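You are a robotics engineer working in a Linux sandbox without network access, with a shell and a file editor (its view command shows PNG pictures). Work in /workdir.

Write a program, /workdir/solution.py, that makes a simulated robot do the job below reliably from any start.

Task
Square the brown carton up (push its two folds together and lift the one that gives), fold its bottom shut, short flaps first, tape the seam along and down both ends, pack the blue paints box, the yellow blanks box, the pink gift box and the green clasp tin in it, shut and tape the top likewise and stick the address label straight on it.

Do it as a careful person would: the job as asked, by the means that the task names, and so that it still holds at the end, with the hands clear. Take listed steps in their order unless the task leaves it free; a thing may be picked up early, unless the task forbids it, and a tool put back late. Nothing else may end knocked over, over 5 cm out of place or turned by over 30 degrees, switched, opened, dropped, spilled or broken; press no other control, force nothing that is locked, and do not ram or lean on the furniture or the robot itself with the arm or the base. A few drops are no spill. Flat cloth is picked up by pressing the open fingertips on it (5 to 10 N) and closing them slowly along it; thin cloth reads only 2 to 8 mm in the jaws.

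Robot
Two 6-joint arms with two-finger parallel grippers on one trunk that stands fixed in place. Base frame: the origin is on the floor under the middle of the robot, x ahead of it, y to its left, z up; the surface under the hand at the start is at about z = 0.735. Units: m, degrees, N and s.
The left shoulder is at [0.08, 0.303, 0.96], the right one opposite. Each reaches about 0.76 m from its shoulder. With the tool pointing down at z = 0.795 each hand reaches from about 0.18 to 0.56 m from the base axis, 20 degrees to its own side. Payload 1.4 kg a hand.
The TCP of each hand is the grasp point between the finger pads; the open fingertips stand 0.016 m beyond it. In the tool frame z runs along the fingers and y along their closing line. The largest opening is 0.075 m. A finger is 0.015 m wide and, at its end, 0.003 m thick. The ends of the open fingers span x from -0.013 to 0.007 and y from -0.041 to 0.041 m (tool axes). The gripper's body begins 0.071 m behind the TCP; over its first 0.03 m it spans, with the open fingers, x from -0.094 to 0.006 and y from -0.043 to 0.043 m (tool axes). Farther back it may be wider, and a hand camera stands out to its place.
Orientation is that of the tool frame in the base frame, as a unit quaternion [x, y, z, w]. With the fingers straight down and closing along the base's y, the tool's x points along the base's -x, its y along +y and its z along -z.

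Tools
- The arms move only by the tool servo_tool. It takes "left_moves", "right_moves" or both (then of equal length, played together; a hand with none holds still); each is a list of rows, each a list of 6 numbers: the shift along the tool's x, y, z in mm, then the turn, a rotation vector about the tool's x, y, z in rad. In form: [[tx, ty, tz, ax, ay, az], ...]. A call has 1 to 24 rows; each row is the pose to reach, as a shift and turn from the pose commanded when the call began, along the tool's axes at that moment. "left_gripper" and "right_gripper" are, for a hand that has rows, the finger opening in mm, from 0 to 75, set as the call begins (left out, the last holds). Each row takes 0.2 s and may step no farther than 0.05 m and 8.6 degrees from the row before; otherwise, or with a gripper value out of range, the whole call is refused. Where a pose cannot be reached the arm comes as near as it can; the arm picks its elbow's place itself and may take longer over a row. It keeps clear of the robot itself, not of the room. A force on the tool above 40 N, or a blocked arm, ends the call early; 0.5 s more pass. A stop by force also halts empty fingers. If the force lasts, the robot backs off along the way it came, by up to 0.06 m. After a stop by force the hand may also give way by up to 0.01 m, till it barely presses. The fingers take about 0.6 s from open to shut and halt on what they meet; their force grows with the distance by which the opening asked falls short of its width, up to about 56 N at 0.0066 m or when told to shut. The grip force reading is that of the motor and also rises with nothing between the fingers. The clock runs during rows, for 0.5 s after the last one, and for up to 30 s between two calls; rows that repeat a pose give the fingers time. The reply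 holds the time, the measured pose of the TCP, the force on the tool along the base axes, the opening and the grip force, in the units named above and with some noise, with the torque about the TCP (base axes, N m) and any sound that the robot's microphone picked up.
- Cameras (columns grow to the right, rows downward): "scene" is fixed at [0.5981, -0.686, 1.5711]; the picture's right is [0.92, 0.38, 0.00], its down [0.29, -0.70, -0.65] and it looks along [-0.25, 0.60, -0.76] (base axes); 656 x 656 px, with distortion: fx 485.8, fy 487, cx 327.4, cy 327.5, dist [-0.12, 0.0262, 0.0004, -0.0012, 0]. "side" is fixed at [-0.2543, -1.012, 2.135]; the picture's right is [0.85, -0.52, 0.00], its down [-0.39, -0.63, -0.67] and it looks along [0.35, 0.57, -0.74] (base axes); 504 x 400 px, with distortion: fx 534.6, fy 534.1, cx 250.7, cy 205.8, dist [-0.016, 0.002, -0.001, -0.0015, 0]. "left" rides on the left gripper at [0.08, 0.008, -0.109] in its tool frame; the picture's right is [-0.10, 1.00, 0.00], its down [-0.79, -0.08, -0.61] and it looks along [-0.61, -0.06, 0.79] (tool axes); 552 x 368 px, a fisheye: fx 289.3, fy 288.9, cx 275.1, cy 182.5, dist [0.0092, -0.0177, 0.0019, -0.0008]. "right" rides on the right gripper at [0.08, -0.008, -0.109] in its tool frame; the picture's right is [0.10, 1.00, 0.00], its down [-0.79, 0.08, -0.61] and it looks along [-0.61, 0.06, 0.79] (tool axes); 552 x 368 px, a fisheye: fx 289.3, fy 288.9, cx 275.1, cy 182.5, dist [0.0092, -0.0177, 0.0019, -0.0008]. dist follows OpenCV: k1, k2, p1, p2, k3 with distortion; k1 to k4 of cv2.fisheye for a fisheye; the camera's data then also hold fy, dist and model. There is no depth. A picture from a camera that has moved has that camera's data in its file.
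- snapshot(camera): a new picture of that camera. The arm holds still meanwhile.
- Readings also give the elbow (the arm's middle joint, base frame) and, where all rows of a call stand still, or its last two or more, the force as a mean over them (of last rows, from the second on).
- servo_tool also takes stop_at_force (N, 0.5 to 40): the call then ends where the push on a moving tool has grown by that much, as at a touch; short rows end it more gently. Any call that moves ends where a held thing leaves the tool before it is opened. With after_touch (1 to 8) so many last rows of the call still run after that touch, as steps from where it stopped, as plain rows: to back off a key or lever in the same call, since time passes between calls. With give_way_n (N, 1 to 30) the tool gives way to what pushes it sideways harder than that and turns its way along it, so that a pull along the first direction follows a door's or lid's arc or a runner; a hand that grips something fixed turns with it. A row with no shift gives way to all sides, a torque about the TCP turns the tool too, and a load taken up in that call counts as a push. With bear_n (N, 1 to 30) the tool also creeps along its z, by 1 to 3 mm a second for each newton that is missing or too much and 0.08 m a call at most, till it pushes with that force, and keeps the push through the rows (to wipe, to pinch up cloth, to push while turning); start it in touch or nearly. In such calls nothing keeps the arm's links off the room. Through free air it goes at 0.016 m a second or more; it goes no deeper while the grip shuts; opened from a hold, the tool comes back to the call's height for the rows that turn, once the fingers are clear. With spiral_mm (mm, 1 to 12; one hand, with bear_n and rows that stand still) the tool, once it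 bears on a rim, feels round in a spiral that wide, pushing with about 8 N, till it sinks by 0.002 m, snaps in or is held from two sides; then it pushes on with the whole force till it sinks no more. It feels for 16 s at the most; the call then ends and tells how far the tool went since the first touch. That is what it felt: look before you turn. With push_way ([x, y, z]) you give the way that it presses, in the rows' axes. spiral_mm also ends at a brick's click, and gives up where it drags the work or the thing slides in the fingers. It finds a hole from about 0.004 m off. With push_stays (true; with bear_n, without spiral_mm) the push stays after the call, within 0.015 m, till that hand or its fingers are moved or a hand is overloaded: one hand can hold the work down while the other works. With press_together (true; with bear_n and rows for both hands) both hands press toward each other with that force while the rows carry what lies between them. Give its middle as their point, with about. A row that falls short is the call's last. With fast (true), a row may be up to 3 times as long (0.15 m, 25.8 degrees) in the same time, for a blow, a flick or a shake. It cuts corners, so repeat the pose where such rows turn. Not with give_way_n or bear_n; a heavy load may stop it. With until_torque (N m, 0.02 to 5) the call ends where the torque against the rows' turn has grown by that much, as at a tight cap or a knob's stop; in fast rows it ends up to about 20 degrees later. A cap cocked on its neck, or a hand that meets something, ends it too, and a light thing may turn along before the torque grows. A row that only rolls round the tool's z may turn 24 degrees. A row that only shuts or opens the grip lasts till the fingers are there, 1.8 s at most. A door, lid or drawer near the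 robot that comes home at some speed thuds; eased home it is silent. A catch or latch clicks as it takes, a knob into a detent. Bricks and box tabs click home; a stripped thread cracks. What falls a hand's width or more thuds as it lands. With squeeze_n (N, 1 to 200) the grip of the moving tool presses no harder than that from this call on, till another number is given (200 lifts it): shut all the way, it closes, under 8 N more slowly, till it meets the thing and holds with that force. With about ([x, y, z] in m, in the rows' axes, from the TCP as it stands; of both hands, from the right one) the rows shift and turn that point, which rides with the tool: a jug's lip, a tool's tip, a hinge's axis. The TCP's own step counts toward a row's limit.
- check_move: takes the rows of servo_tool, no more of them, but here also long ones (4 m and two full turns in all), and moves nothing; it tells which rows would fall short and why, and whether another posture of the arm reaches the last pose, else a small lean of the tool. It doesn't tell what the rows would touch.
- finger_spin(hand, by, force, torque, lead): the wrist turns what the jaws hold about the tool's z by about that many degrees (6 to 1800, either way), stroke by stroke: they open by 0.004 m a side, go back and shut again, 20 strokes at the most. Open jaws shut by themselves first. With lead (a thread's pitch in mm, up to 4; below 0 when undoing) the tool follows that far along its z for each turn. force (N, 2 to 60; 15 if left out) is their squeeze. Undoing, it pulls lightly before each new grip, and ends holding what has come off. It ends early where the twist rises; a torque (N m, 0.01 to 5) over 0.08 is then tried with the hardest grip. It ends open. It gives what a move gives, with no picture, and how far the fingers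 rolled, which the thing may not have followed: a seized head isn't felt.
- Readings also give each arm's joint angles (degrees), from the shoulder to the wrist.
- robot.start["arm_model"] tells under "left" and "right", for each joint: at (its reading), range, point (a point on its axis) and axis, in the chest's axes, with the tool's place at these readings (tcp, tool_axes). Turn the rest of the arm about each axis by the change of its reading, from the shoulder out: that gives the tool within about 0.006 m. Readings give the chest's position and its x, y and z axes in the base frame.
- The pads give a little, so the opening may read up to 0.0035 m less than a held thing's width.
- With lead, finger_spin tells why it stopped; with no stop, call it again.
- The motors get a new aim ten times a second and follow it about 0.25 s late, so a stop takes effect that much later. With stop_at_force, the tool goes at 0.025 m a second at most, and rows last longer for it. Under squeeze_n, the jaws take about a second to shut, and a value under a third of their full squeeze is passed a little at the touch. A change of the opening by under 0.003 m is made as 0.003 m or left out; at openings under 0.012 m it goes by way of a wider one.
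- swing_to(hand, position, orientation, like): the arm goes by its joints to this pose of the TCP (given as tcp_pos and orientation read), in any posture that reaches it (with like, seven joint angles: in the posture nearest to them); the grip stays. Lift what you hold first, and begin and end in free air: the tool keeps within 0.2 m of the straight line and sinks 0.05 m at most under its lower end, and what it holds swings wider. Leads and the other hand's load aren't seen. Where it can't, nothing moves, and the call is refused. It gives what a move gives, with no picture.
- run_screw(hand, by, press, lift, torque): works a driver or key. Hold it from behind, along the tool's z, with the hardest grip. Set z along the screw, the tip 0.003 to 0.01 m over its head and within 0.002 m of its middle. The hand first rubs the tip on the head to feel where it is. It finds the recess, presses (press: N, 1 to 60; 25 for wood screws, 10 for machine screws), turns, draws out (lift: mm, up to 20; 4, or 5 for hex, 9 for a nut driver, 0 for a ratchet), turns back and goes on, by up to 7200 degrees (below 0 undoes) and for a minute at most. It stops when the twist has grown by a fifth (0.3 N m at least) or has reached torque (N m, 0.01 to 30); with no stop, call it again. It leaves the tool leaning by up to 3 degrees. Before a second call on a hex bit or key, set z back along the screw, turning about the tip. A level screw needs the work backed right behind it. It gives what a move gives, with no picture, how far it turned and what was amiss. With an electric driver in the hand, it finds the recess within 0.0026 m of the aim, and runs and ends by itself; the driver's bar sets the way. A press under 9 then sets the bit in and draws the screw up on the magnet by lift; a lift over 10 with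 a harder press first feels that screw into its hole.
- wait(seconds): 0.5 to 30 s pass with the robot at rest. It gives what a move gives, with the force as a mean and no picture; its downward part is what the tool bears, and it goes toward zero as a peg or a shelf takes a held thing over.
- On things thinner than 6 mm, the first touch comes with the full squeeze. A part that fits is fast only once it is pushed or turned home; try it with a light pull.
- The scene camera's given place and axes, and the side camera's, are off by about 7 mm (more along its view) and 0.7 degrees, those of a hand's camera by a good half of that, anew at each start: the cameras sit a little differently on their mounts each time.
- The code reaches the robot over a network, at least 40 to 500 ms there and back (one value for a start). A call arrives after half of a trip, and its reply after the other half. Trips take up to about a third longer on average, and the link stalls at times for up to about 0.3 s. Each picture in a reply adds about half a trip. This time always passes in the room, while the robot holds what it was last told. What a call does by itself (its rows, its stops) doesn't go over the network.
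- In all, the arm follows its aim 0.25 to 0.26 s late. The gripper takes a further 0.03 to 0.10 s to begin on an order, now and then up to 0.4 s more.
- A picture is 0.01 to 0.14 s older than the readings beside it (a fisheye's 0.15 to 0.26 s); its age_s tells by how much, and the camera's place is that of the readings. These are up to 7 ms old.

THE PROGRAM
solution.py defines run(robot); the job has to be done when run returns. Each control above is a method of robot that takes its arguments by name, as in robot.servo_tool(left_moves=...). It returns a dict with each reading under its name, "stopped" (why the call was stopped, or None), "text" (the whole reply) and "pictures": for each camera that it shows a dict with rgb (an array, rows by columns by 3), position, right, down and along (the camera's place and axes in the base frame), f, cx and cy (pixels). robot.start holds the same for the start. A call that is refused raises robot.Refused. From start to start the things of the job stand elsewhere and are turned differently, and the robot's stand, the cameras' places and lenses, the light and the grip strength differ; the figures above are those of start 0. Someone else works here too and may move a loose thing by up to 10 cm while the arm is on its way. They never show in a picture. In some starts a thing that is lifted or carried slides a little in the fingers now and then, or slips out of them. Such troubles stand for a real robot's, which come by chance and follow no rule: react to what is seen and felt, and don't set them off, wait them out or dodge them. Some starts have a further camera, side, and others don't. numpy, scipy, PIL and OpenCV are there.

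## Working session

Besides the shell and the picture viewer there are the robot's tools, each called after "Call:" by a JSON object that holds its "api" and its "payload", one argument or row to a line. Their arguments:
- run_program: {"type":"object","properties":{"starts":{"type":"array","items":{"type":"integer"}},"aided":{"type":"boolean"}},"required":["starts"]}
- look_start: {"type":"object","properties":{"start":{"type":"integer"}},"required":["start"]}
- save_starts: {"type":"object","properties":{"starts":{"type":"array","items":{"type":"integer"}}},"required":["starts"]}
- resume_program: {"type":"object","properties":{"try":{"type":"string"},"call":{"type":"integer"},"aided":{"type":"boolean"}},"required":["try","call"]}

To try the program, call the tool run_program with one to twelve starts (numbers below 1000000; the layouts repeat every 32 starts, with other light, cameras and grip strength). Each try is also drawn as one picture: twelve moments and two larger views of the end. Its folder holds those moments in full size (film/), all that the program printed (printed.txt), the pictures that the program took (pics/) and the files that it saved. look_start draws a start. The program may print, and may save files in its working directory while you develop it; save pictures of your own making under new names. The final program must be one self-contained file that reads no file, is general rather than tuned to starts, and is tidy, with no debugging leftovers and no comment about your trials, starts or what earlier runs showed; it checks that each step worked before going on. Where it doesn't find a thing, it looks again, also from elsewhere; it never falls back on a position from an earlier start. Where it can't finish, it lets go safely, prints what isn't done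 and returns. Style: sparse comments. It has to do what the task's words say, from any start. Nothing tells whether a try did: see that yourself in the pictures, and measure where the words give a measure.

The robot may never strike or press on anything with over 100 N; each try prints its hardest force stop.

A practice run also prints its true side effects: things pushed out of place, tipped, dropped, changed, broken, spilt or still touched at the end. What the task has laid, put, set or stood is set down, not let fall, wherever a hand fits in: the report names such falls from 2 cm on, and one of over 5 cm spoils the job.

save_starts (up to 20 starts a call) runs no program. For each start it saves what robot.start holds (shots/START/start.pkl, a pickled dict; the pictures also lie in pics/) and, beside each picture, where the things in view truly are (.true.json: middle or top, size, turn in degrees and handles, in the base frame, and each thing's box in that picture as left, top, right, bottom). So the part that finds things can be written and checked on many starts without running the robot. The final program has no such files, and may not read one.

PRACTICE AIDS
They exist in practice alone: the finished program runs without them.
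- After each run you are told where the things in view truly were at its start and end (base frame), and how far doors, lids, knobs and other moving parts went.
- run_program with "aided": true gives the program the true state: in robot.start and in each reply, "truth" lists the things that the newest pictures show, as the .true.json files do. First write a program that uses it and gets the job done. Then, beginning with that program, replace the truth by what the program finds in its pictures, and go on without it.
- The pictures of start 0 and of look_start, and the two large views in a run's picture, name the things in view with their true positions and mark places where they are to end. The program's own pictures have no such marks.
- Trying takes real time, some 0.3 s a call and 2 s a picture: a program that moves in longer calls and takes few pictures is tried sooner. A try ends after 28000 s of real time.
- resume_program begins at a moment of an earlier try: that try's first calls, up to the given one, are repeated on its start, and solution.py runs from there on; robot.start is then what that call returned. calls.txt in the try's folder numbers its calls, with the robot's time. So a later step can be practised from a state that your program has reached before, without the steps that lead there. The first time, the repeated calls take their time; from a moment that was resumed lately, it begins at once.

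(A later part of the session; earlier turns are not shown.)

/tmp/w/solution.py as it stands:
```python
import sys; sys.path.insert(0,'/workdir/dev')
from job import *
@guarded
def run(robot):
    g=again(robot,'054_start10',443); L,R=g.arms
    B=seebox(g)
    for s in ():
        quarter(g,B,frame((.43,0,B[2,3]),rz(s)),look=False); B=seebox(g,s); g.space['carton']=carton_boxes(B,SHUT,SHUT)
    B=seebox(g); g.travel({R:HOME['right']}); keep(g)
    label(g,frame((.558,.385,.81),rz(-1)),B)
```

```bash
cd /workdir; wc -l dev/*.py tools/*; cat solution.py; cat dev/seal.py
```

```text
    28 dev/dbg.py
    85 dev/ex.py
   263 dev/eyes.py
   136 dev/geo.py
   169 dev/hands.py
    88 dev/harness.py
   188 dev/job.py
    50 dev/kin.py
    65 dev/plan.py
   375 dev/rig.py
    36 dev/rig0.py
   277 dev/seal.py
   228 dev/see.py
    70 dev/see0.py
   259 dev/setup.py
    79 dev/things.py
    46 dev/vt.py
   186 dev/work.py
    52 tools/dry.py
     5 tools/last.sh
    20 tools/layouts.py
     2 tools/log.sh
    22 tools/maps.py
    21 tools/mont.py
    17 tools/oracle_more.py
    23 tools/plan_test.py
    13 tools/rect.py
     3 tools/show.sh
     7 tools/tru.py
  2813 total
import sys; sys.path.insert(0,'/workdir/dev')
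from work import *; from harness import *
@guarded
def run(robot):
    g=Job(Spy(robot))
    for k,(w,f) in enumerate(g.steps()):
        say('#####',w); g.robot.peeking=k>2; f(); keep(g,w)
from setup import *

TOP, ROLLER_RADIUS = 0.053, 0.012
END = HALF_LONG + CARD / 2


def hinge(B, wall):
    """The frame of an upper flap's crease, x outward and z up, by the heading of its wall in the carton's frame."""
    return B @ frame(R=rz(wall)) @ frame((HALF_SHORT, 0, 0.051) if wall % 180 else (HALF_LONG, 0, 0.047))


def on_flap(H, angle, radius, along, gap):
    return at(H, ry(-angle) @ vec(gap, along, radius))


def inward(H, angle):
    return -H[:3, :3] @ ry(-angle)[:, 0]


def on_short(B, arm, angle, gap=0.003, radius=None):
    H = hinge(B, 90 - 90 * arm.side)
    R = ry(np.interp(angle, (130, 150, 172), (25, 8, -10))) @ down(-90 * arm.side, 5 * (arm.side < 0))
    radius = radius or np.interp(angle, (45, 120, 150), (0.06, 0.05, 0.058))
    return arm.within(tip(on_flap(H, angle, radius, 0.025 * arm.side, gap), H[:3, :3] @ R), 1)


def on_near(B, angle, gap=0.002, radius=0.055):
    H = hinge(B, 90)
    return tip(on_flap(H, angle, radius, 0.012, gap), H[:3, :3] @ down(180, np.interp(angle, (0, 90), (70, 45))))


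def round_far(B, angle, ahead=0):
    return tip(on_flap(hinge(B, -90), angle, 0.05, 0.068, 0), B[:3, :3] @ rx(-angle - ahead) @ down(180, 55))


def on_far(B, angle, radius=0.06):
    return tip(on_flap(hinge(B, -90), angle, radius, 0.068, 0.002), B[:3, :3] @ down(180, 55), TIP + (0, 0.025, 0))


def on_seam(B, lean=30):
    return B @ tip((0.07, 0, TOP), down(180, lean))


def gun_at(B, x, z, tilt):
    """The tape gun with its roller at x along the seam and z over it, and its handle tilted up from the way ahead."""
    return B @ frame((x, 0, TOP + z), ry(180 - tilt) @ rx(-90)) @ frame(-ROLLER)


def on_wall(middle, outward, arm, reach):
    """The shut fingertips against the wall that faces the heading outward."""
    n = rz(outward)[:, 0]
    return arm.within(tip(middle + n * reach, turn(np.cross(UP, n), 18) @ down(outward - 90 * arm.side + 15 * (arm.side < 0), 35)))


class Sealing(Setup):
    """Shutting and taping the flaps that are uppermost."""

    def turn_carton(self, yaw):
        """Clasp the standing carton by two fingertips, turn it towards a heading as far as the hands go and centre it on the bench."""
        B = self.box
        now = heading(B[:3, 0])
        axis = wrap(now - 95, 90) + 95
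        half = (HALF_SHORT if round((now - axis) / 90) % 2 else HALF_LONG) + 0.005
        by = np.clip(wrap(yaw - now + 120) - 120, 42 - axis, 140 - axis)
        to = frame((*self.bench[:2, 3], B[2, 3]), rz(now + by))

        def clasp(s, gap=0.0, high=0.0):
            middle = up(blend(B, to, s), 0.03 + high)[:3, 3]
            return {arm: on_wall(middle, axis + s * by + 90 - 90 * arm.side, arm, half + gap) for arm in self.arms}

        def squeeze(s, force):
            return {arm: -arm.side * force * rz(axis + s * by)[:, 0] for arm in self.arms}

        self.travel(clasp(0, 0.03, 0.06), {arm: 0 for arm in self.arms})
        self.move(clasp(0, 0.02))
        self.move(clasp(0), step=0.006, push=squeeze(0, 1))
        self.bear(squeeze(0, 5))
        self.tell('clasp', *self.arms)  #dbg
        n = 1 + int(abs(by) / 31)
        for k in range(n):
            way = [clasp(s) for s in (k + np.arange(1, 5) / 4) / n]
            self.move({arm: [poses[arm] for poses in way] for arm in self.arms}, step=0.015, swing=9, push=squeeze((k + 1) / n, 5))
            self.place_carton(blend(B, to, (k + 1) / n), self.upper, self.lower)
        self.tell('turned', *self.arms)  #dbg
        self.bear(squeeze(1, 0))
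        self.move(clasp(1, 0.02))
        self.move(clasp(1, 0.03, 0.06))

    def set_straight(self, yaw):
        """Bring the standing carton to the bench with this heading."""
        for _ in range(7):
            B = self.see_carton()
            if abs(wrap(heading(B[:3, 0]) - yaw)) < 7 and apart(up(self.bench, B[2, 3] - TABLE), B)[0] < 0.02:
                return B
            self.turn_carton(yaw)
        raise Failure('the carton does not turn')

    def shut_short(self, limit):
        """Fold both short flaps in beyond level, so that they stay; limit is how far the goods let the right one go."""
        B, arms = self.see_carton(loose=6), self.arms
        first = {arm: min(angle, 75) for arm, angle in zip(arms, self.upper)}
        self.travel({arm: arm.within(up(on_short(B, arm, first[arm], 0.025), 0.03)) for arm in arms}, {arm: 0 for arm in arms})
        self.move({arm: on_short(B, arm, first[arm], 0.025) for arm in arms})
        self.settle(*arms)
        for angles, force in (((0, 15, 30, 45), 2), ((60, 75, 90), 2.5), ((105, 120, 135), 3), ((150,), 4.5), ((172,), 4.5)):
            ways = {arm: np.clip(angles, first[arm], most) for arm, most in zip(arms, (172, limit))}
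            self.move({arm: [on_short(B, arm, a) for a in way] for arm, way in ways.items()}, step=0.01,
                      push={arm: force * inward(hinge(B, 90 - 90 * arm.side), way[-1]) for arm, way in ways.items()})
            self.tell(angles[-1], *arms)  #dbg
        self.move({arm: on_short(B, arm, 110, radius=0.05) for arm in arms}, step=0.015, push={arm: NONE for arm in arms})
        self.move({arm: on_short(B, arm, 80, 0.085, 0.03) for arm in arms})
        self.see_carton((94, np.interp(limit, (112, 172), (62, 94)), *self.upper[2:]), 6)

    def twist_far(self, B, start, push):
        """Break the crease of the pinched far flap by turning the hand, and hold it half folded."""
        self.move({self.L: [round_far(B, a, 3) for a in np.linspace(min(start + 10, 55), 55, 5)] + [round_far(B, 38)]},
                  step=0.008, swing=5, push={self.L: push})
        self.tell('twist', self.L)  #dbg

    def shut_long(self, packed):
        """Fold the long flaps down, the near one against the pinched far one, and leave the left hand holding the seam."""
        L, R = self.arms
        B = self.see_carton(loose=6)
        Y, (near, far) = B[:3, 1], np.clip(self.upper[2:], -15, 60)
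        pinning = R.within(B @ tip((-0.065, 0.02, 0.042), down(0, 45)))
        self.travel({L: L.within(up(round_far(B, far), 0.06)), R: R.within(up(pinning, 0.075)) if packed else on_near(B, near, 0.025)},
                    {L: 0.05, R: 0 if packed else 0.07})
        self.settle(L, R)
        self.move({L: round_far(B, far), R: pinning if packed else R.goal}, step=0.012, push={R: -3 * UP * packed})
        self.grip(L, 0, rows=3)
        self.tell('pinch', L, R)  #dbg
        if not 0.0012 < L.width < 0.006:
            raise Failure('the far flap is not pinched')
        if packed:
            self.twist_far(B, far, -3 * UP)
            self.move({R: R.within(up(pinning, 0.033) @ frame((0, 0, -0.07)))}, push={R: NONE})
            self.place_carton(B, (90, 90, near, 38), self.lower)
            self.travel({R: on_near(B, near, 0.025)}, {R: 0.07})
        self.move({R: on_near(B, near, radius=0.06)}, step=0.008)
        for force in (4, 6, 8, 10, 12) if near < 20 else ():
            self.move({R: on_near(B, 18, radius=0.06), L: L.goal}, rows=2, push={R: -force * Y - UP, L: force * Y - 2 * UP})
            self.tell(force, L, R)  #dbg
            if (L.lag - R.lag) @ Y > 0.001:
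                break
        for angle in (max(near, 40), 65, 90):
            force = 3 * inward(hinge(B, 90), angle)
            self.move({R: on_near(B, angle), L: L.goal}, step=0.008, push={R: force, L: -(force @ Y) * Y - UP})
            self.tell(angle, L, R)  #dbg
        self.bear({R: -12 * UP, L: NONE})
        if R.lag[2] > 0.016:
            raise Failure('the near flap does not go down')
        if not packed:
            self.twist_far(B, far, -UP)
        L.contact = TIP + (0, 0.025, 0)
        self.move({L: on_far(B, 35, 0.057)}, swing=5, jaws={L: 0.05})
        B = self.see_carton((90, 90, 90, 28), 3, shift=0.015, least=0.45)
        for angle, force in ((55, 4), (72, 6.5), (90, 8.5)):
            self.move({L: on_far(B, angle)}, step=0.008, push={L: force * inward(hinge(B, -90), angle)})
            self.tell(angle, L, R)  #dbg
        L.contact = TIP
        self.move({L: on_seam(B, 55)}, rows=3, push={L: -12 * UP})
        self.move({L: on_seam(B, 50), R: R.goal}, rows=3, push={L: -16 * UP, R: NONE})
        self.move({R: shifted(R.goal, (-0.02, -0.1, 0.06))})
        self.move({L: on_seam(B)}, rows=3)
        self.place_carton(B, SHUT, self.lower)
        self.tell('hold', L)  #dbg
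        if abs(L.lag[2]) > 0.012:
            raise Failure('the long flaps are not shut')

    def hold_seam(self):
        self.travel({self.L: up(on_seam(self.box), 0.04)}, {self.L: 0.05})
        self.move({self.L: on_seam(self.box)}, step=0.012)
        self.bear({self.L: -14 * UP})

    def lay_strip(self, stop):
        """Roll tape up the right end and along the seam to x = stop, and cut it; the left hand holds the carton until the roller nears it."""
        L, R = self.arms
        B = self.see_carton(shift=0.015, least=0.45)
        X, wall, held = B[:3, 0], -END - ROLLER_RADIUS, L.goal

        def roll(x, z, tilt=112, along=0.0, lift=0.0, **options):
            goals, push = {R: gun_at(B, x, z, tilt) @ R.hold}, {R: along * X + lift * UP}
            if L.push.any():
                goals[L], push[L] = held, -along * X - 16 * UP
            self.heard = ''
            self.move(goals, push=push, **options)
            self.tell_gun(B, (x, z, tilt, along, lift))  #dbg
            return at(inv(B), R.touch) - TOP * UP

        self.travel({R: gun_at(B, wall - 0.04, 0.02, 115) @ R.hold})
        roll(wall - 0.03, -0.045)
        for depth in (0, 0.008, 0.016, 0.024, 0.032):
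            off = roll(wall + depth, -0.045, along=1, step=0.008, rows=2)[0] - wall
            if R.pressing @ X > 1.3:
                break
        else:
            raise Failure('the roller does not meet the carton')
        lever = np.cross(R.pose[:3, 2], R.touch - R.pose[:3, 3]) @ X
        self.load(R, 'gun', R.hold @ frame(R=rz(np.degrees(off / lever))))
        roll(wall - 0.006, -0.056, rows=2)
        roll(wall, -0.052, along=2, rows=2)
        roll(wall, -0.046, along=5.5, lift=0.5, rows=3)
        roll(wall, -0.012, along=5.5, lift=0.5, step=0.007)
        if 'rip' not in self.heard:
            roll(wall - 0.03, -0.012)
            raise Failure('the tape does not take hold')
        for z in (0.002, 0.008, 0.015, 0.023, 0.032):
            if roll(wall + 0.002, z, along=3.5, lift=0.5, step=0.005)[0] > wall + 0.011:
                break
        else:
            raise Failure('the roller does not get over the edge')
        x = max(at(inv(B), R.touch)[0], -0.1)
        roll(x, ROLLER_RADIUS, along=0.5, lift=-2, step=0.008)
        roll(x + 0.005, ROLLER_RADIUS, along=0.5, lift=-5.5, rows=2)
        roll(-0.02, ROLLER_RADIUS, 100, 0.5, -5.5, step=0.009)
        laid = 'rip' in self.heard
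        if stop > -0.02:
            self.bear({L: NONE}, rows=3)
            self.move({L: L.within(shifted(L.goal, 0.09 * X + 0.04 * UP))})
            self.stand_aside(at(B, TOP * UP)[None], [L])
            roll(stop, ROLLER_RADIUS, 90, 0.5, -5.5, step=0.009)
        roll(stop + 0.003, ROLLER_RADIUS, 115, lift=-3)
        roll(stop + 0.003, ROLLER_RADIUS, 126, lift=-3)
        roll(stop - 0.02, 0.09, 110)
        if not laid:
            raise Failure('the tape does not run')

    def tell_gun(self, B, what):  #dbg
        say(self.robot.n, 'roll', vec(*what) * (1000, 1000, 1, 1, 1), 'at', ((at(inv(B), self.R.touch) - TOP * UP) * 1000).round(0), 'P', (self.R.pressing @ B[:3, :3]).round(1), self.heard, self.robot.gun(self.R, B))  #dbg

    def park_gun(self):
        if self.R.held:
            self.attempt(self.relay_gun, self.park, FOR_TAPING, arms=[self.R])

    def tape_end(self, stop, packed=False):
        """Lay one strip from the right end, after shutting the long flaps if they stand open."""
        self.park_gun()
        self.see_flaps()
        if min(self.upper[2:]) < 80:
            self.shut_long(packed)
        else:
            self.hold_seam()
        self.attempt(self.take, self.R, 'gun', FOR_TAPING, arms=[self.R])
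        self.checkpoint('gun')  #dbg
        self.lay_strip(stop)
        self.park_gun()
        if self.L.push.any():
            self.bear({self.L: NONE})
            self.move({self.L: up(self.L.goal, 0.04)})
        self.see_flaps()
        if min(self.upper[2:]) < 80:
            raise Failure('the tape does not hold the flaps')

    def see_flaps(self):
        """Find the standing carton and the angles of its long flaps."""
        self.stand_aside(filling(self.space['carton'])[:, :3], self.arms)
        pic, high = self.look('scene'), self.box[2, 3]
        shape = carton_shape(lambda x: planar(x, high), self.lower)
        x = np.r_[self.box[:2, 3], heading(self.box[:3, 0]), 0, self.upper]
        for _ in range(2):
            x = seek([pic], shape, x, 0.04, (-10, -5, 0, 5, 10))
            for k in (6, 7):
                x = max((np.r_[x[:k], angle, x[k + 1:]] for angle in range(-10, 91, 10)), key=lambda x: likeness(pic, shape, x))
        self.place_carton(planar(x, high), x[4:], self.lower)
        return self.see_carton(loose=5)

    def seal(self, packed):
        """Shut the flaps that are uppermost and tape them with two strips that overlap, one from each end."""
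        self.attempt(self.set_straight, SEAM)
        self.attempt(self.shut_short, 112 if packed else 172)
        self.checkpoint('short')  #dbg
        self.attempt(self.tape_end, 0.055, packed)
        self.checkpoint('strip')  #dbg
        self.attempt(self.set_straight, SEAM - 180)
        self.place_carton(self.box @ frame(R=rz(180)), SHUT, self.lower)
        self.checkpoint('round')  #dbg
        self.attempt(self.tape_end, -0.02)
```

```bash
cd /workdir; cat dev/rig.py; cat dev/geo.py
```

```text
from kin import *
import re
from scipy.spatial.distance import cdist

TABLE = 0.735
DRAG, DRAG_PER_LOAD = vec(0.4, 0.34, 0.05, 0.8, 0.85, 0.8), vec(0.05, 0.15, 0.22, 0.33, 0.4, 0.3)
SAG, SAG_PER_LOAD = vec(0, 0.06, 0.1, -0.06, 0.09, 0), vec(0, -0.03, -0.06, 0.05, -0.46, 0)
STIFF = np.radians(vec(80, 80, 80, 10, 10, 10))
ERROR_MEAN = np.r_[np.zeros(6), 0.25, 0.15, 0.1, 0.5, 0.5, 1.0, np.zeros(2), np.zeros(5), np.zeros(6)]
ERROR_SPREAD = np.r_[1.0, 1.5, 1.5, 3, 2, 4, 0.15, 0.12, 0.1, 0.35, 0.3, 0.6, 0.8, 0.5, 7, 6, 3, 0.5, 1.0, 4, 4, 4, 0.35, 0.35, 0.35]
MM_DEG = np.r_[[1e-3] * 3, [np.pi / 180] * 3]
FREE_LOW = np.maximum(LOW + 6, (-100, -50, 35, -90, -90, -120))
TIP, UP, NONE = vec(-0.003, 0, 0.016), vec(0, 0, 1), vec(0, 0, 0)


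def tip(p, R, point=TIP):
    """The tool pose that has this point of the hand at p."""
    return frame(vec(*p) - R @ vec(*point), R)


def up(T, height):
    return shifted(T, height * UP)


class Failure(Exception):
    pass


def hand_balls(width):
    """The hand as spheres (x, y, z, radius) in the tool frame."""
    balls = [(x, y * (width / 2 + 0.0015 + 0.0125 * t), 0.014 - 0.087 * t, 0.002 + 0.0125 * t)
             for t in (0, 0.15, 0.33, 0.55, 0.8) for y in (-1, 1)
             for x in np.linspace(0.005 - 0.012 * t, -0.011 - 0.068 * t, 2 + int(3 * t))]
    balls += [(x, y, -0.088, 0.019) for x in (-0.077, -0.044, -0.011) for y in (-0.033, 0, 0.033)]
    balls += [(-0.044, 0, z, 0.038) for z in (-0.13, -0.165, -0.2)]
    return np.array(balls + [(0.085, 0, -0.115, 0.022), (0.045, 0, -0.125, 0.015), (0.015, 0, -0.13, 0.015)])


def placed(T, balls):
    return np.c_[at(T, balls[:, :3]), balls[:, 3]]


def arm_gap(a, b):
    """The gap between two arms' spheres, less what the robot keeps free by itself."""
    return (cdist(a[:, :3], b[:, :3]) - a[:, 3:] - b[:, 3]).min() - 0.02


def box_gaps(points, frames, halves):
    d = np.abs((points - frames[:, None, :3, 3]) @ frames[:, :3, :3]) - halves[:, None]
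    return (np.linalg.norm(np.maximum(d, 0), axis=2) + np.minimum(d.max(2), 0)).min(0)


def stacked(boxes):
    return [np.array(part) for part in zip(*boxes)]


def clearance(boxes, balls):
    return (box_gaps(balls[:, :3], *stacked(boxes)) - balls[:, 3]).min()


def filling(boxes):
    """Spheres that fill these boxes."""
    balls = []
    for T, half in boxes:
        r = np.clip(min(half), 0.016, 0.03)
        spans = [np.linspace(-h, h, 1 + int(np.ceil(h / 0.8 / r))) for h in np.maximum(np.subtract(half, 0.75 * r), 0)]
        points = at(T, np.stack(np.meshgrid(*spans), -1).reshape(-1, 3))
        balls.append(np.c_[points, np.full(len(points), r)])
    return np.vstack(balls)


class Space(dict):
    """What the arms keep clear of: for each name, boxes as (frame, half sizes)."""

    def boxes(self, without=()):
        trunk = [(frame((0, 0, 0.75)), (0.12, 0.42, 0.21)), (frame((0, 0, 1.2)), (0.05, 0.06, 0.4))]
        return trunk + [box for name, group in self.items() if name not in without for box in group]

    def ruler(self, without=(), table=TABLE):
        frames, halves = stacked(self.boxes(without))
        return lambda balls: (np.minimum(box_gaps(balls[:, :3], frames, halves), balls[:, 2] - table) - balls[:, 3]).min()


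class Arm:
    """An arm's commanded pose and a model of where its hand truly is.

    error holds joint offsets, backlash, wrist droop, the base's misplacement and the camera's.
    """

    held, hold, weight, heavy, cargo, astray = None, None, 0.0, NONE, np.zeros((0, 4)), False

    def __init__(self, name, side, reading):
        self.name, self.side = name, side
        self.error = ERROR_MEAN.copy()
        self.contact = TIP
        self.note(reading)
        self.rebase()

    def rebase(self):
        self.way, self.push, self.astray = np.zeros(6), NONE, False
        self.sent, self.aim = self.read, self.link(self.motor, self.way)

    def note(self, r):
        self.read = frame(r[self.name + '_tcp_pos'], Rot.from_quat(r[self.name + '_orientation']).as_matrix())
        self.motor = joints_of(self.side, r[self.name + '_joint angles'])
        self.width = r[self.name + '_grip_width']
        self.force = vec(*r[self.name + '_ft_force'])  #dbg

    def droop(self, q, e):
        _, P, A = forward(self.side, q)
        heavy = at(forward(self.side, q)[0], (-0.044, 0, -0.11))
        load = np.cross(heavy - P[3:5], (0, 0, -1))
        return np.r_[0, 0, 0, e[12:14] * np.tanh((load * A[3:5]).sum(1) / 0.02), 0]

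    def stand(self, e):
        B = frame((0.06, 0.3 * self.side, 0.96))
        return B @ twist(np.r_[e[14:19], 0] * MM_DEG) @ inv(B)

    def link(self, motor, way, e=None):
        e = self.error if e is None else e
        return motor + e[:6] - e[6:12] * way + self.droop(motor, e)

    def hand(self, motor, way, e=None):
        e = self.error if e is None else e
        return self.stand(e) @ forward(self.side, self.link(motor, way, e))[0]

    @property
    def pose(self):
        return self.hand(self.motor, self.way)

    @property
    def goal(self):
        return self.stand(self.error) @ forward(self.side, self.aim)[0]

    @property
    def touch(self):
        return at(self.pose, self.contact)

    @property
    def lag(self):
        return self.touch - at(self.goal, self.contact)

    def angles(self, T):
        return inverse(self.side, inv(self.stand(self.error)) @ T)[0]

    def room(self, T):
        q, room = inverse(self.side, inv(self.stand(self.error)) @ T)
        q = q - self.error[:6]
        return min(room + 3, (q - LOW).min() - 1.5, (HIGH - q).min() - 1.5, inverse(self.side, forward(self.side, q)[0])[1] + 3)

    def within(self, T, margin=3):
        """The pose, leaned about the fingertips as little as it takes to be in reach."""
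        end = at(T, TIP)
        across = rz(heading(end - (0.06, 0.3 * self.side, 0))) @ vec(0, -1, 0)
        for lean in [0] + [k * s for k in range(3, 64, 3) for s in (1, -1)]:
            S = tip(end, turn(across, lean) @ T[:3, :3])
            if self.room(S) >= margin:
                return S
        return T

    def shape(self, width=None):
        """A function that gives the arm from its elbow on, with what it carries, as spheres for given link angles."""
        hand, stand = np.vstack([hand_balls(self.width if width is None else width), self.cargo]), self.stand(self.error)
        share = np.linspace(0, 1, 6)[:, None]

        def balls(q):
            T, P, _ = forward(self.side, q)
            bend = P[2] - 0.06 * (rz(q[0]) @ ry(q[1] + q[2]))[:, 0]
            links = np.vstack([P[2], bend + (P[3] - bend) * share, (P[3] + P[4]) / 2])
            return placed(stand, np.vstack([placed(T, hand), np.c_[links, np.full(8, 0.036)]]))
        return balls

    def balls(self, T=None, width=None):
        return self.shape(width)(self.aim if T is None else self.angles(T))

    def lever(self, q, point=None):
        return jacobian(self.side, q, at(forward(self.side, q)[0], self.contact if point is None else point))[:3]

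    def burden(self, q):
        """By how many degrees friction holds each joint back, and by how many its load does."""
        T, P, A = forward(self.side, q)
        middles = [(P[1] + P[2]) / 2, (P[2] + P[3]) / 2, (P[3] + P[4]) / 2, at(T, (-0.044, 0, -0.1))]
        own = sum(np.cross(p - P, (0, 0, -w)) * (np.arange(6) <= last)[:, None]
                  for p, w, last in zip(middles, (12.8, 9.8, 3.9, 7.8), (1, 2, 3, 5)))
        own = (own * A).sum(1)
        carried = -self.lever(q, self.heavy)[2] * self.weight
        total = own + carried - self.push @ self.lever(q)
        return DRAG + DRAG_PER_LOAD * np.abs(total), SAG + SAG_PER_LOAD * own - carried / STIFF

    @property
    def pressing(self):
        """The force that the hand puts on what it touches, reckoned from how far the joints are held back."""
        drag, sag = self.burden(self.motor)
        torque = (inverse(self.side, self.sent)[0] - self.motor - sag - drag * self.way) * STIFF
        weight = 1 / (drag * STIFF + 0.15)
        return np.linalg.lstsq(self.lever(self.motor).T * weight[:, None], torque * weight, rcond=None)[0]

    def order(self, q, push=None, extra=0):
        """The pose to command so that the links come to q against friction and backlash, and push with that force."""
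        self.push = self.push if push is None else push
        self.way = np.clip(self.way + (q - self.aim) / 0.25, -1, 1)
        self.aim = q
        e = self.error
        drag, sag = self.burden(q)
        motor = q - e[:6] - self.droop(q - e[:6], e) + (e[6:12] + drag) * self.way + sag + extra
        motor += self.lever(q).T @ self.push / STIFF
        return forward(self.side, np.clip(motor, LOW - 1, HIGH + 1))[0]


def strides(knots, pace, n=None):
    """Joint angles at even steps along these knots, each of which is passed."""
    lengths = np.array([np.max(np.abs(b - a) / vec(0.7, 0.7, 0.8, 1, 1, 1.1)) for a, b in zip(knots, knots[1:])]) + 1e-6
    counts = np.ceil(lengths / pace).astype(int)
    while counts.sum() < (n or 0):
        counts[np.argmax(lengths / counts)] += 1
    return [a + (b - a) * (k + 1) / m for a, b, m in zip(knots, knots[1:], counts) for k in range(m)]


class Rig:
    def __init__(self, robot):
        self.robot, self.space, self.heard = robot, Space(), ''
        self.L, self.R = Arm('left', 1, robot.start), Arm('right', -1, robot.start)
        self.arms = (self.L, self.R)

    def call(self, name, **args):
        r = getattr(self.robot, name)(**args)
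        if 'left_tcp_pos' in r:
            for arm in self.arms:
                arm.note(r)
        return r

    def other(self, arm):
        return self.R if arm is self.L else self.L

    def send(self, orders, jaws=None, **options):
        """Play commanded poses, given for each arm in lists of equal length; jaws gives openings."""
        rows = {arm: [arm.sent] for arm in orders}
        for poses in zip(*orders.values()):
            ends = [(rows[arm][-1], T) for arm, T in zip(orders, poses)]
            n = 1 + int(max(np.max(np.divide(apart(*pair), (0.047, 8.2))) for pair in ends))
            for arm, pair in zip(orders, ends):
                rows[arm] += [blend(*pair, (k + 1) / n) for k in range(n)]
        total = len(rows[arm]) - 1
        done = int(np.ceil(total / np.ceil(total / 24)))
        args = {arm.name + '_gripper': min(75.0, 1000.0 * width) for arm, width in (jaws or {}).items() if arm in rows}
        for arm in rows:
            steps = inv(arm.sent) @ np.array(rows[arm][1:done + 1])
            args[arm.name + '_moves'] = np.c_[steps[:, :3, 3] * 1000, rotvec(steps[:, :3, :3])].tolist()
        r = self.call('servo_tool', **args, **options)
        self.heard += ' '.join(re.findall('heard: (.*)', r['text']))
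        if r['stopped']:
            for arm in self.arms:
                arm.rebase()
            raise Failure(r['stopped'].split(';')[0].split(': ')[-1])
        short = re.search(r'(\w+) hand out of reach\D*(\d+).*?short by ([\d.]+) m and ([\d.]+) deg', r['text'])
        done, miss = (int(short[2]), vec(short[3], short[4])) if short else (done, 0)
        for arm, (*_, before, last) in ((arm, rows[arm][:done + 1]) for arm in rows):
            arm.sent = last
            if short and short[1] == arm.name:
                arm.sent, arm.astray = blend(last, before, min(1, np.mean(miss / np.add(apart(last, before), 1e-6)))), True
        if np.any(miss > vec(0.03, 15)):
            for arm in rows:
                arm.aim = arm.link(arm.motor, arm.way)
            raise Failure(f'the {short[1]} arm is in the way of the robot')
        if done < total:
            self.send({arm: rows[arm][done + 1:] for arm in rows}, **options)

    def move(self, paths, step=0.03, swing=6.0, push=None, rows=1, **options):
        """Take the hands through true poses along straight lines, in step with each other."""
        paths = {arm: np.reshape(path, (-1, 4, 4)) for arm, path in paths.items()}
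        dense = {arm: [arm.goal] for arm in paths}
        for i in range(max(map(len, paths.values()))):
            ends = {arm: (dense[arm][-1], path[min(i, len(path) - 1)]) for arm, path in paths.items()}
            n = max(rows, 1 + int(max(np.max(np.divide(apart(*ends[arm]), (step, swing))) for arm in paths) - 1e-6))
            for arm in paths:
                dense[arm] += [blend(*ends[arm], (k + 1) / n) for k in range(n)]
        for arm in paths:
            if min(arm.room(T) for T in dense[arm][1:]) < min(-2.5, arm.room(dense[arm][0]) - 0.5):
                raise Failure(f'the {arm.name} hand cannot reach there')
        orders = {}
        for arm in paths:
            forces = np.linspace(arm.push, (push or {}).get(arm, arm.push), len(dense[arm]))
            orders[arm] = [arm.order(arm.angles(T), F) for T, F in zip(dense[arm][1:], forces[1:])]
        self.send(orders, **options)

    def route(self, arm, end, balls, other):
        """Link angles from where the arm is to end that keep clear of things and of the other arm's spheres."""
        ruler, chance = self.space.ruler(), np.random.default_rng(0)
        ends = [balls(arm.aim), balls(end)]
        gaps = [min(ruler(b), arm_gap(b, other)) for b in ends]

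        def clear(q):
            b = balls(q)
            away = [np.linalg.norm(b[0, :3] - e[0, :3]) for e in ends]
            need = min(0.028, *(g + 0.15 * d - 0.002 for g, d in zip(gaps, away)))
            return ruler(b) > need and arm_gap(b, other) > need

        def free(a, b):
            return clear(b) and all(map(clear, chance.permutation(strides([a, b], 2.5))))

        def nearest(tree, q):
            return min(tree, key=lambda branch: np.abs(branch[-1] - q).sum())

        trees, knots = ([[arm.aim]], [[end]]), [arm.aim, end] if free(arm.aim, end) else None
        for k in range(2500):
            if knots:
                break
            spread = min(15 + k / 10, 45) * vec(0.7, 0.8, 1, 1, 0.8, 0.8)
            q = arm.aim + (end - arm.aim) * chance.uniform(-0.1, 1.1) + spread * (chance.normal(size=6) - (0, 0.6, 0.4, 0, 0, 0))
            q = np.clip(q, FREE_LOW, HIGH - 6)
            branch = nearest(trees[k % 2], q)
            q = branch[-1] + (q - branch[-1]) * min(1, chance.uniform(5, 30) / np.abs(q - branch[-1]).max())
            if free(branch[-1], q):
                trees[k % 2].append(branch + [q])
                across = nearest(trees[1 - k % 2], q)
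                if free(q, across[-1]):
                    knots = (branch + [q] + across[::-1])[::1 - 2 * (k % 2)]
        for _ in range(40 if knots and len(knots) > 2 else 0):
            i, j = np.sort(chance.choice(len(knots) - 1, 2, replace=False))
            a, b = (knots[n] + (knots[n + 1] - knots[n]) * np.clip(chance.uniform(-0.5, 1.5), 0, 1) for n in (i, j))
            if free(a, b):
                knots = knots[:i + 1] + [a, b] + knots[j + 1:]
                knots = [q for q, last in zip(knots, [None] + knots) if last is None or np.abs(q - last).max() > 1e-6]
            if len(knots) == 2:
                break
        return knots

    def travel(self, goals, jaws=None, pace=7.0):
        """Take the hands to true poses by their joints, round what is in the way."""
        for arm in goals:
            arm.push = NONE
            if arm.astray:
                self.call('swing_to', hand=arm.name, position=arm.sent[:3, 3].tolist(),
                          orientation=Rot.from_matrix(arm.sent[:3, :3]).as_quat().tolist())
                arm.astray = False
        ends = {arm: arm.angles(goals[arm]) if arm in goals else arm.aim for arm in self.arms}
        shapes = {arm: arm.shape(max(arm.width, (jaws or {}).get(arm, 0))) for arm in self.arms}
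        if min(arm.room(T) for arm, T in goals.items()) < -2.5:
            raise Failure('a place is out of reach')
        for first, second in (self.arms, self.arms[::-1]):
            knots = {arm: self.route(arm, ends[arm], shapes[arm], shapes[other](q))
                     for arm, other, q in ((first, second, second.aim), (second, first, ends[first])) if arm in goals}
            if all(knots.values()):
                break
        else:
            raise Failure('there is no free way for the hands')
        n = max(len(strides(k, pace)) for k in knots.values())
        ways = {arm: strides(k, pace, n) for arm, k in knots.items()}
        if len(ways) == 1 or all(arm_gap(*map(lambda arm, q: shapes[arm](q), ways, qs)) > 0.028 for qs in zip(*ways.values())):
            self.send({arm: [arm.order(q) for q in way] for arm, way in ways.items()}, jaws)
        else:
            for arm, k in knots.items():
                self.send({arm: [arm.order(q) for q in strides(k, pace)]}, jaws)

    def settle(self, *arms, tolerance=0.003):
        """Let free hands come to rest, and nudge them once if they stand off their goals."""
        self.send({arm: [arm.sent] for arm in arms})
        orders = {}
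        for arm in arms:
            if apart(arm.pose, arm.goal)[0] > tolerance:
                miss = np.clip(arm.aim - arm.link(arm.motor, arm.way), -1.5, 1.5)
                miss *= np.abs(miss) > vec(0.2, 0.2, 0.25, 0.4, 0.5, 1)
                extra = np.where(miss * arm.way > 0, miss, 0)
                arm.way = np.where(miss == 0, arm.way, np.sign(miss))
                orders[arm] = [arm.order(arm.aim, extra=extra)] * 2
        if orders:
            self.send(orders)

    def grip(self, arm, width, squeeze=200, rows=2):
        self.send({arm: [arm.sent] * rows}, {arm: width}, squeeze_n=squeeze)
        return arm.width

    def bear(self, push, rows=2):
        """Change the forces with which the hands push where they are."""
        self.move({arm: arm.goal for arm in push}, push=push, rows=rows)
import math
import numpy as np
import cv2
from scipy.spatial.transform import Rotation as Rot


def vec(*a):
    return np.array(a, float)


def unit(v):
    return np.asarray(v, float) / np.linalg.norm(v)


def frame(p=(0, 0, 0), R=None):
    T = np.eye(4)
    T[:3, 3] = p
    if R is not None:
        T[:3, :3] = R
    return T


def turn(axis, deg):
    return cv2.Rodrigues(unit(axis) * np.radians(deg))[0]


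def rx(deg):
    c, s = math.cos(math.radians(deg)), math.sin(math.radians(deg))
    return np.array([(1, 0, 0), (0, c, -s), (0, s, c)])


def ry(deg):
    c, s = math.cos(math.radians(deg)), math.sin(math.radians(deg))
    return np.array([(c, 0, s), (0, 1, 0), (-s, 0, c)])


def rz(deg):
    c, s = math.cos(math.radians(deg)), math.sin(math.radians(deg))
    return np.array([(c, -s, 0), (s, c, 0), (0, 0, 1)])


def inv(T):
    return frame(-T[:3, :3].T @ T[:3, 3], T[:3, :3].T)


def at(T, p):
    return np.asarray(p, float) @ T[:3, :3].T + T[:3, 3]


def rotvec(R):
    return Rot.from_matrix(R).as_rotvec()


def twist(x):
    return frame(x[:3], cv2.Rodrigues(np.array(x[3:6], float))[0])


def shifted(T, d):
    return frame(T[:3, 3] + d, T[:3, :3])


def blend(A, B, s):
    w = rotvec(A[:3, :3].T @ B[:3, :3])
    return frame(A[:3, 3] * (1 - s) + B[:3, 3] * s, A[:3, :3] @ Rot.from_rotvec(w * s).as_matrix())


def apart(A, B):
    return np.linalg.norm(A[:3, 3] - B[:3, 3]), np.degrees(np.linalg.norm(rotvec(A[:3, :3].T @ B[:3, :3])))


def wrap(deg, period=360):
    return (deg + period / 2) % period - period / 2


def heading(v):
    return np.degrees(np.arctan2(v[1], v[0]))


DOWN = np.diag([-1.0, 1.0, -1.0])


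def down(yaw=0, pitch=0, roll=0):
    """Fingers down, leaned forward by pitch towards the heading yaw, then rolled."""
    return rz(yaw) @ ry(-pitch) @ DOWN @ rz(roll)


class View:
    """One picture with its lens and pose."""

    def __init__(self, pic):
        self.rgb = np.ascontiguousarray(pic['rgb'])
        axes = np.column_stack([pic['right'], pic['down'], pic['along']])
        self.T = frame(pic['position'], Rot.from_matrix(axes).as_matrix())
        self.f = vec(pic['f'], pic.get('fy', pic['f']))
        self.c = vec(pic['cx'], pic['cy'])
        self.k = np.array(pic.get('dist', np.zeros(5)), float)
        self.fisheye = pic.get('model') == 'fisheye'
        self.h, self.w = self.rgb.shape[:2]

    def lens(self, P):
        k = self.k
        if self.fisheye:
            r = np.hypot(P[..., 0], P[..., 1]) + 1e-12
            t = np.arctan2(r, P[..., 2])
            u = np.minimum(t, 1.4) ** 2
            s = t * (1 + u * (k[0] + u * (k[1] + u * (k[2] + u * k[3])))) / r
            return P[..., :2] * s[..., None] * self.f + self.c
        z = np.maximum(P[..., 2], 1e-3)
        x, y = P[..., 0] / z, P[..., 1] / z
        u = np.minimum(x * x + y * y, 1.5)
        s = 1 + u * (k[0] + u * (k[1] + u * k[4]))
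        xd = x * s + 2 * k[2] * x * y + k[3] * (u + 2 * x * x)
        yd = y * s + k[2] * (u + 2 * y * y) + 2 * k[3] * x * y
        return np.stack([xd, yd], -1) * self.f + self.c

    def pixel(self, P, T=None):
        return self.lens(at(inv(self.T if T is None else T), P))

    def local_ray(self, uv):
        uv = np.asarray(uv, float)
        m = (uv - self.c) / self.f
        for _ in range(12):
            if self.fisheye:
                t = np.linalg.norm(m, axis=-1, keepdims=True) + 1e-12
                d = np.concatenate([m * np.sin(t) / t, np.cos(t)], -1)
            else:
                d = np.concatenate([m, np.ones_like(m[..., :1])], -1)
            m = m + (uv - self.lens(d)) / self.f
        return d / np.linalg.norm(d, axis=-1, keepdims=True)

    def ray(self, uv):
        return self.local_ray(uv) @ self.T[:3, :3].T

    def ground(self, uv, z):
        d = self.ray(uv)
        return self.T[:3, 3] + d * ((z - self.T[2, 3]) / np.minimum(d[..., 2], -1e-3))[..., None]
```

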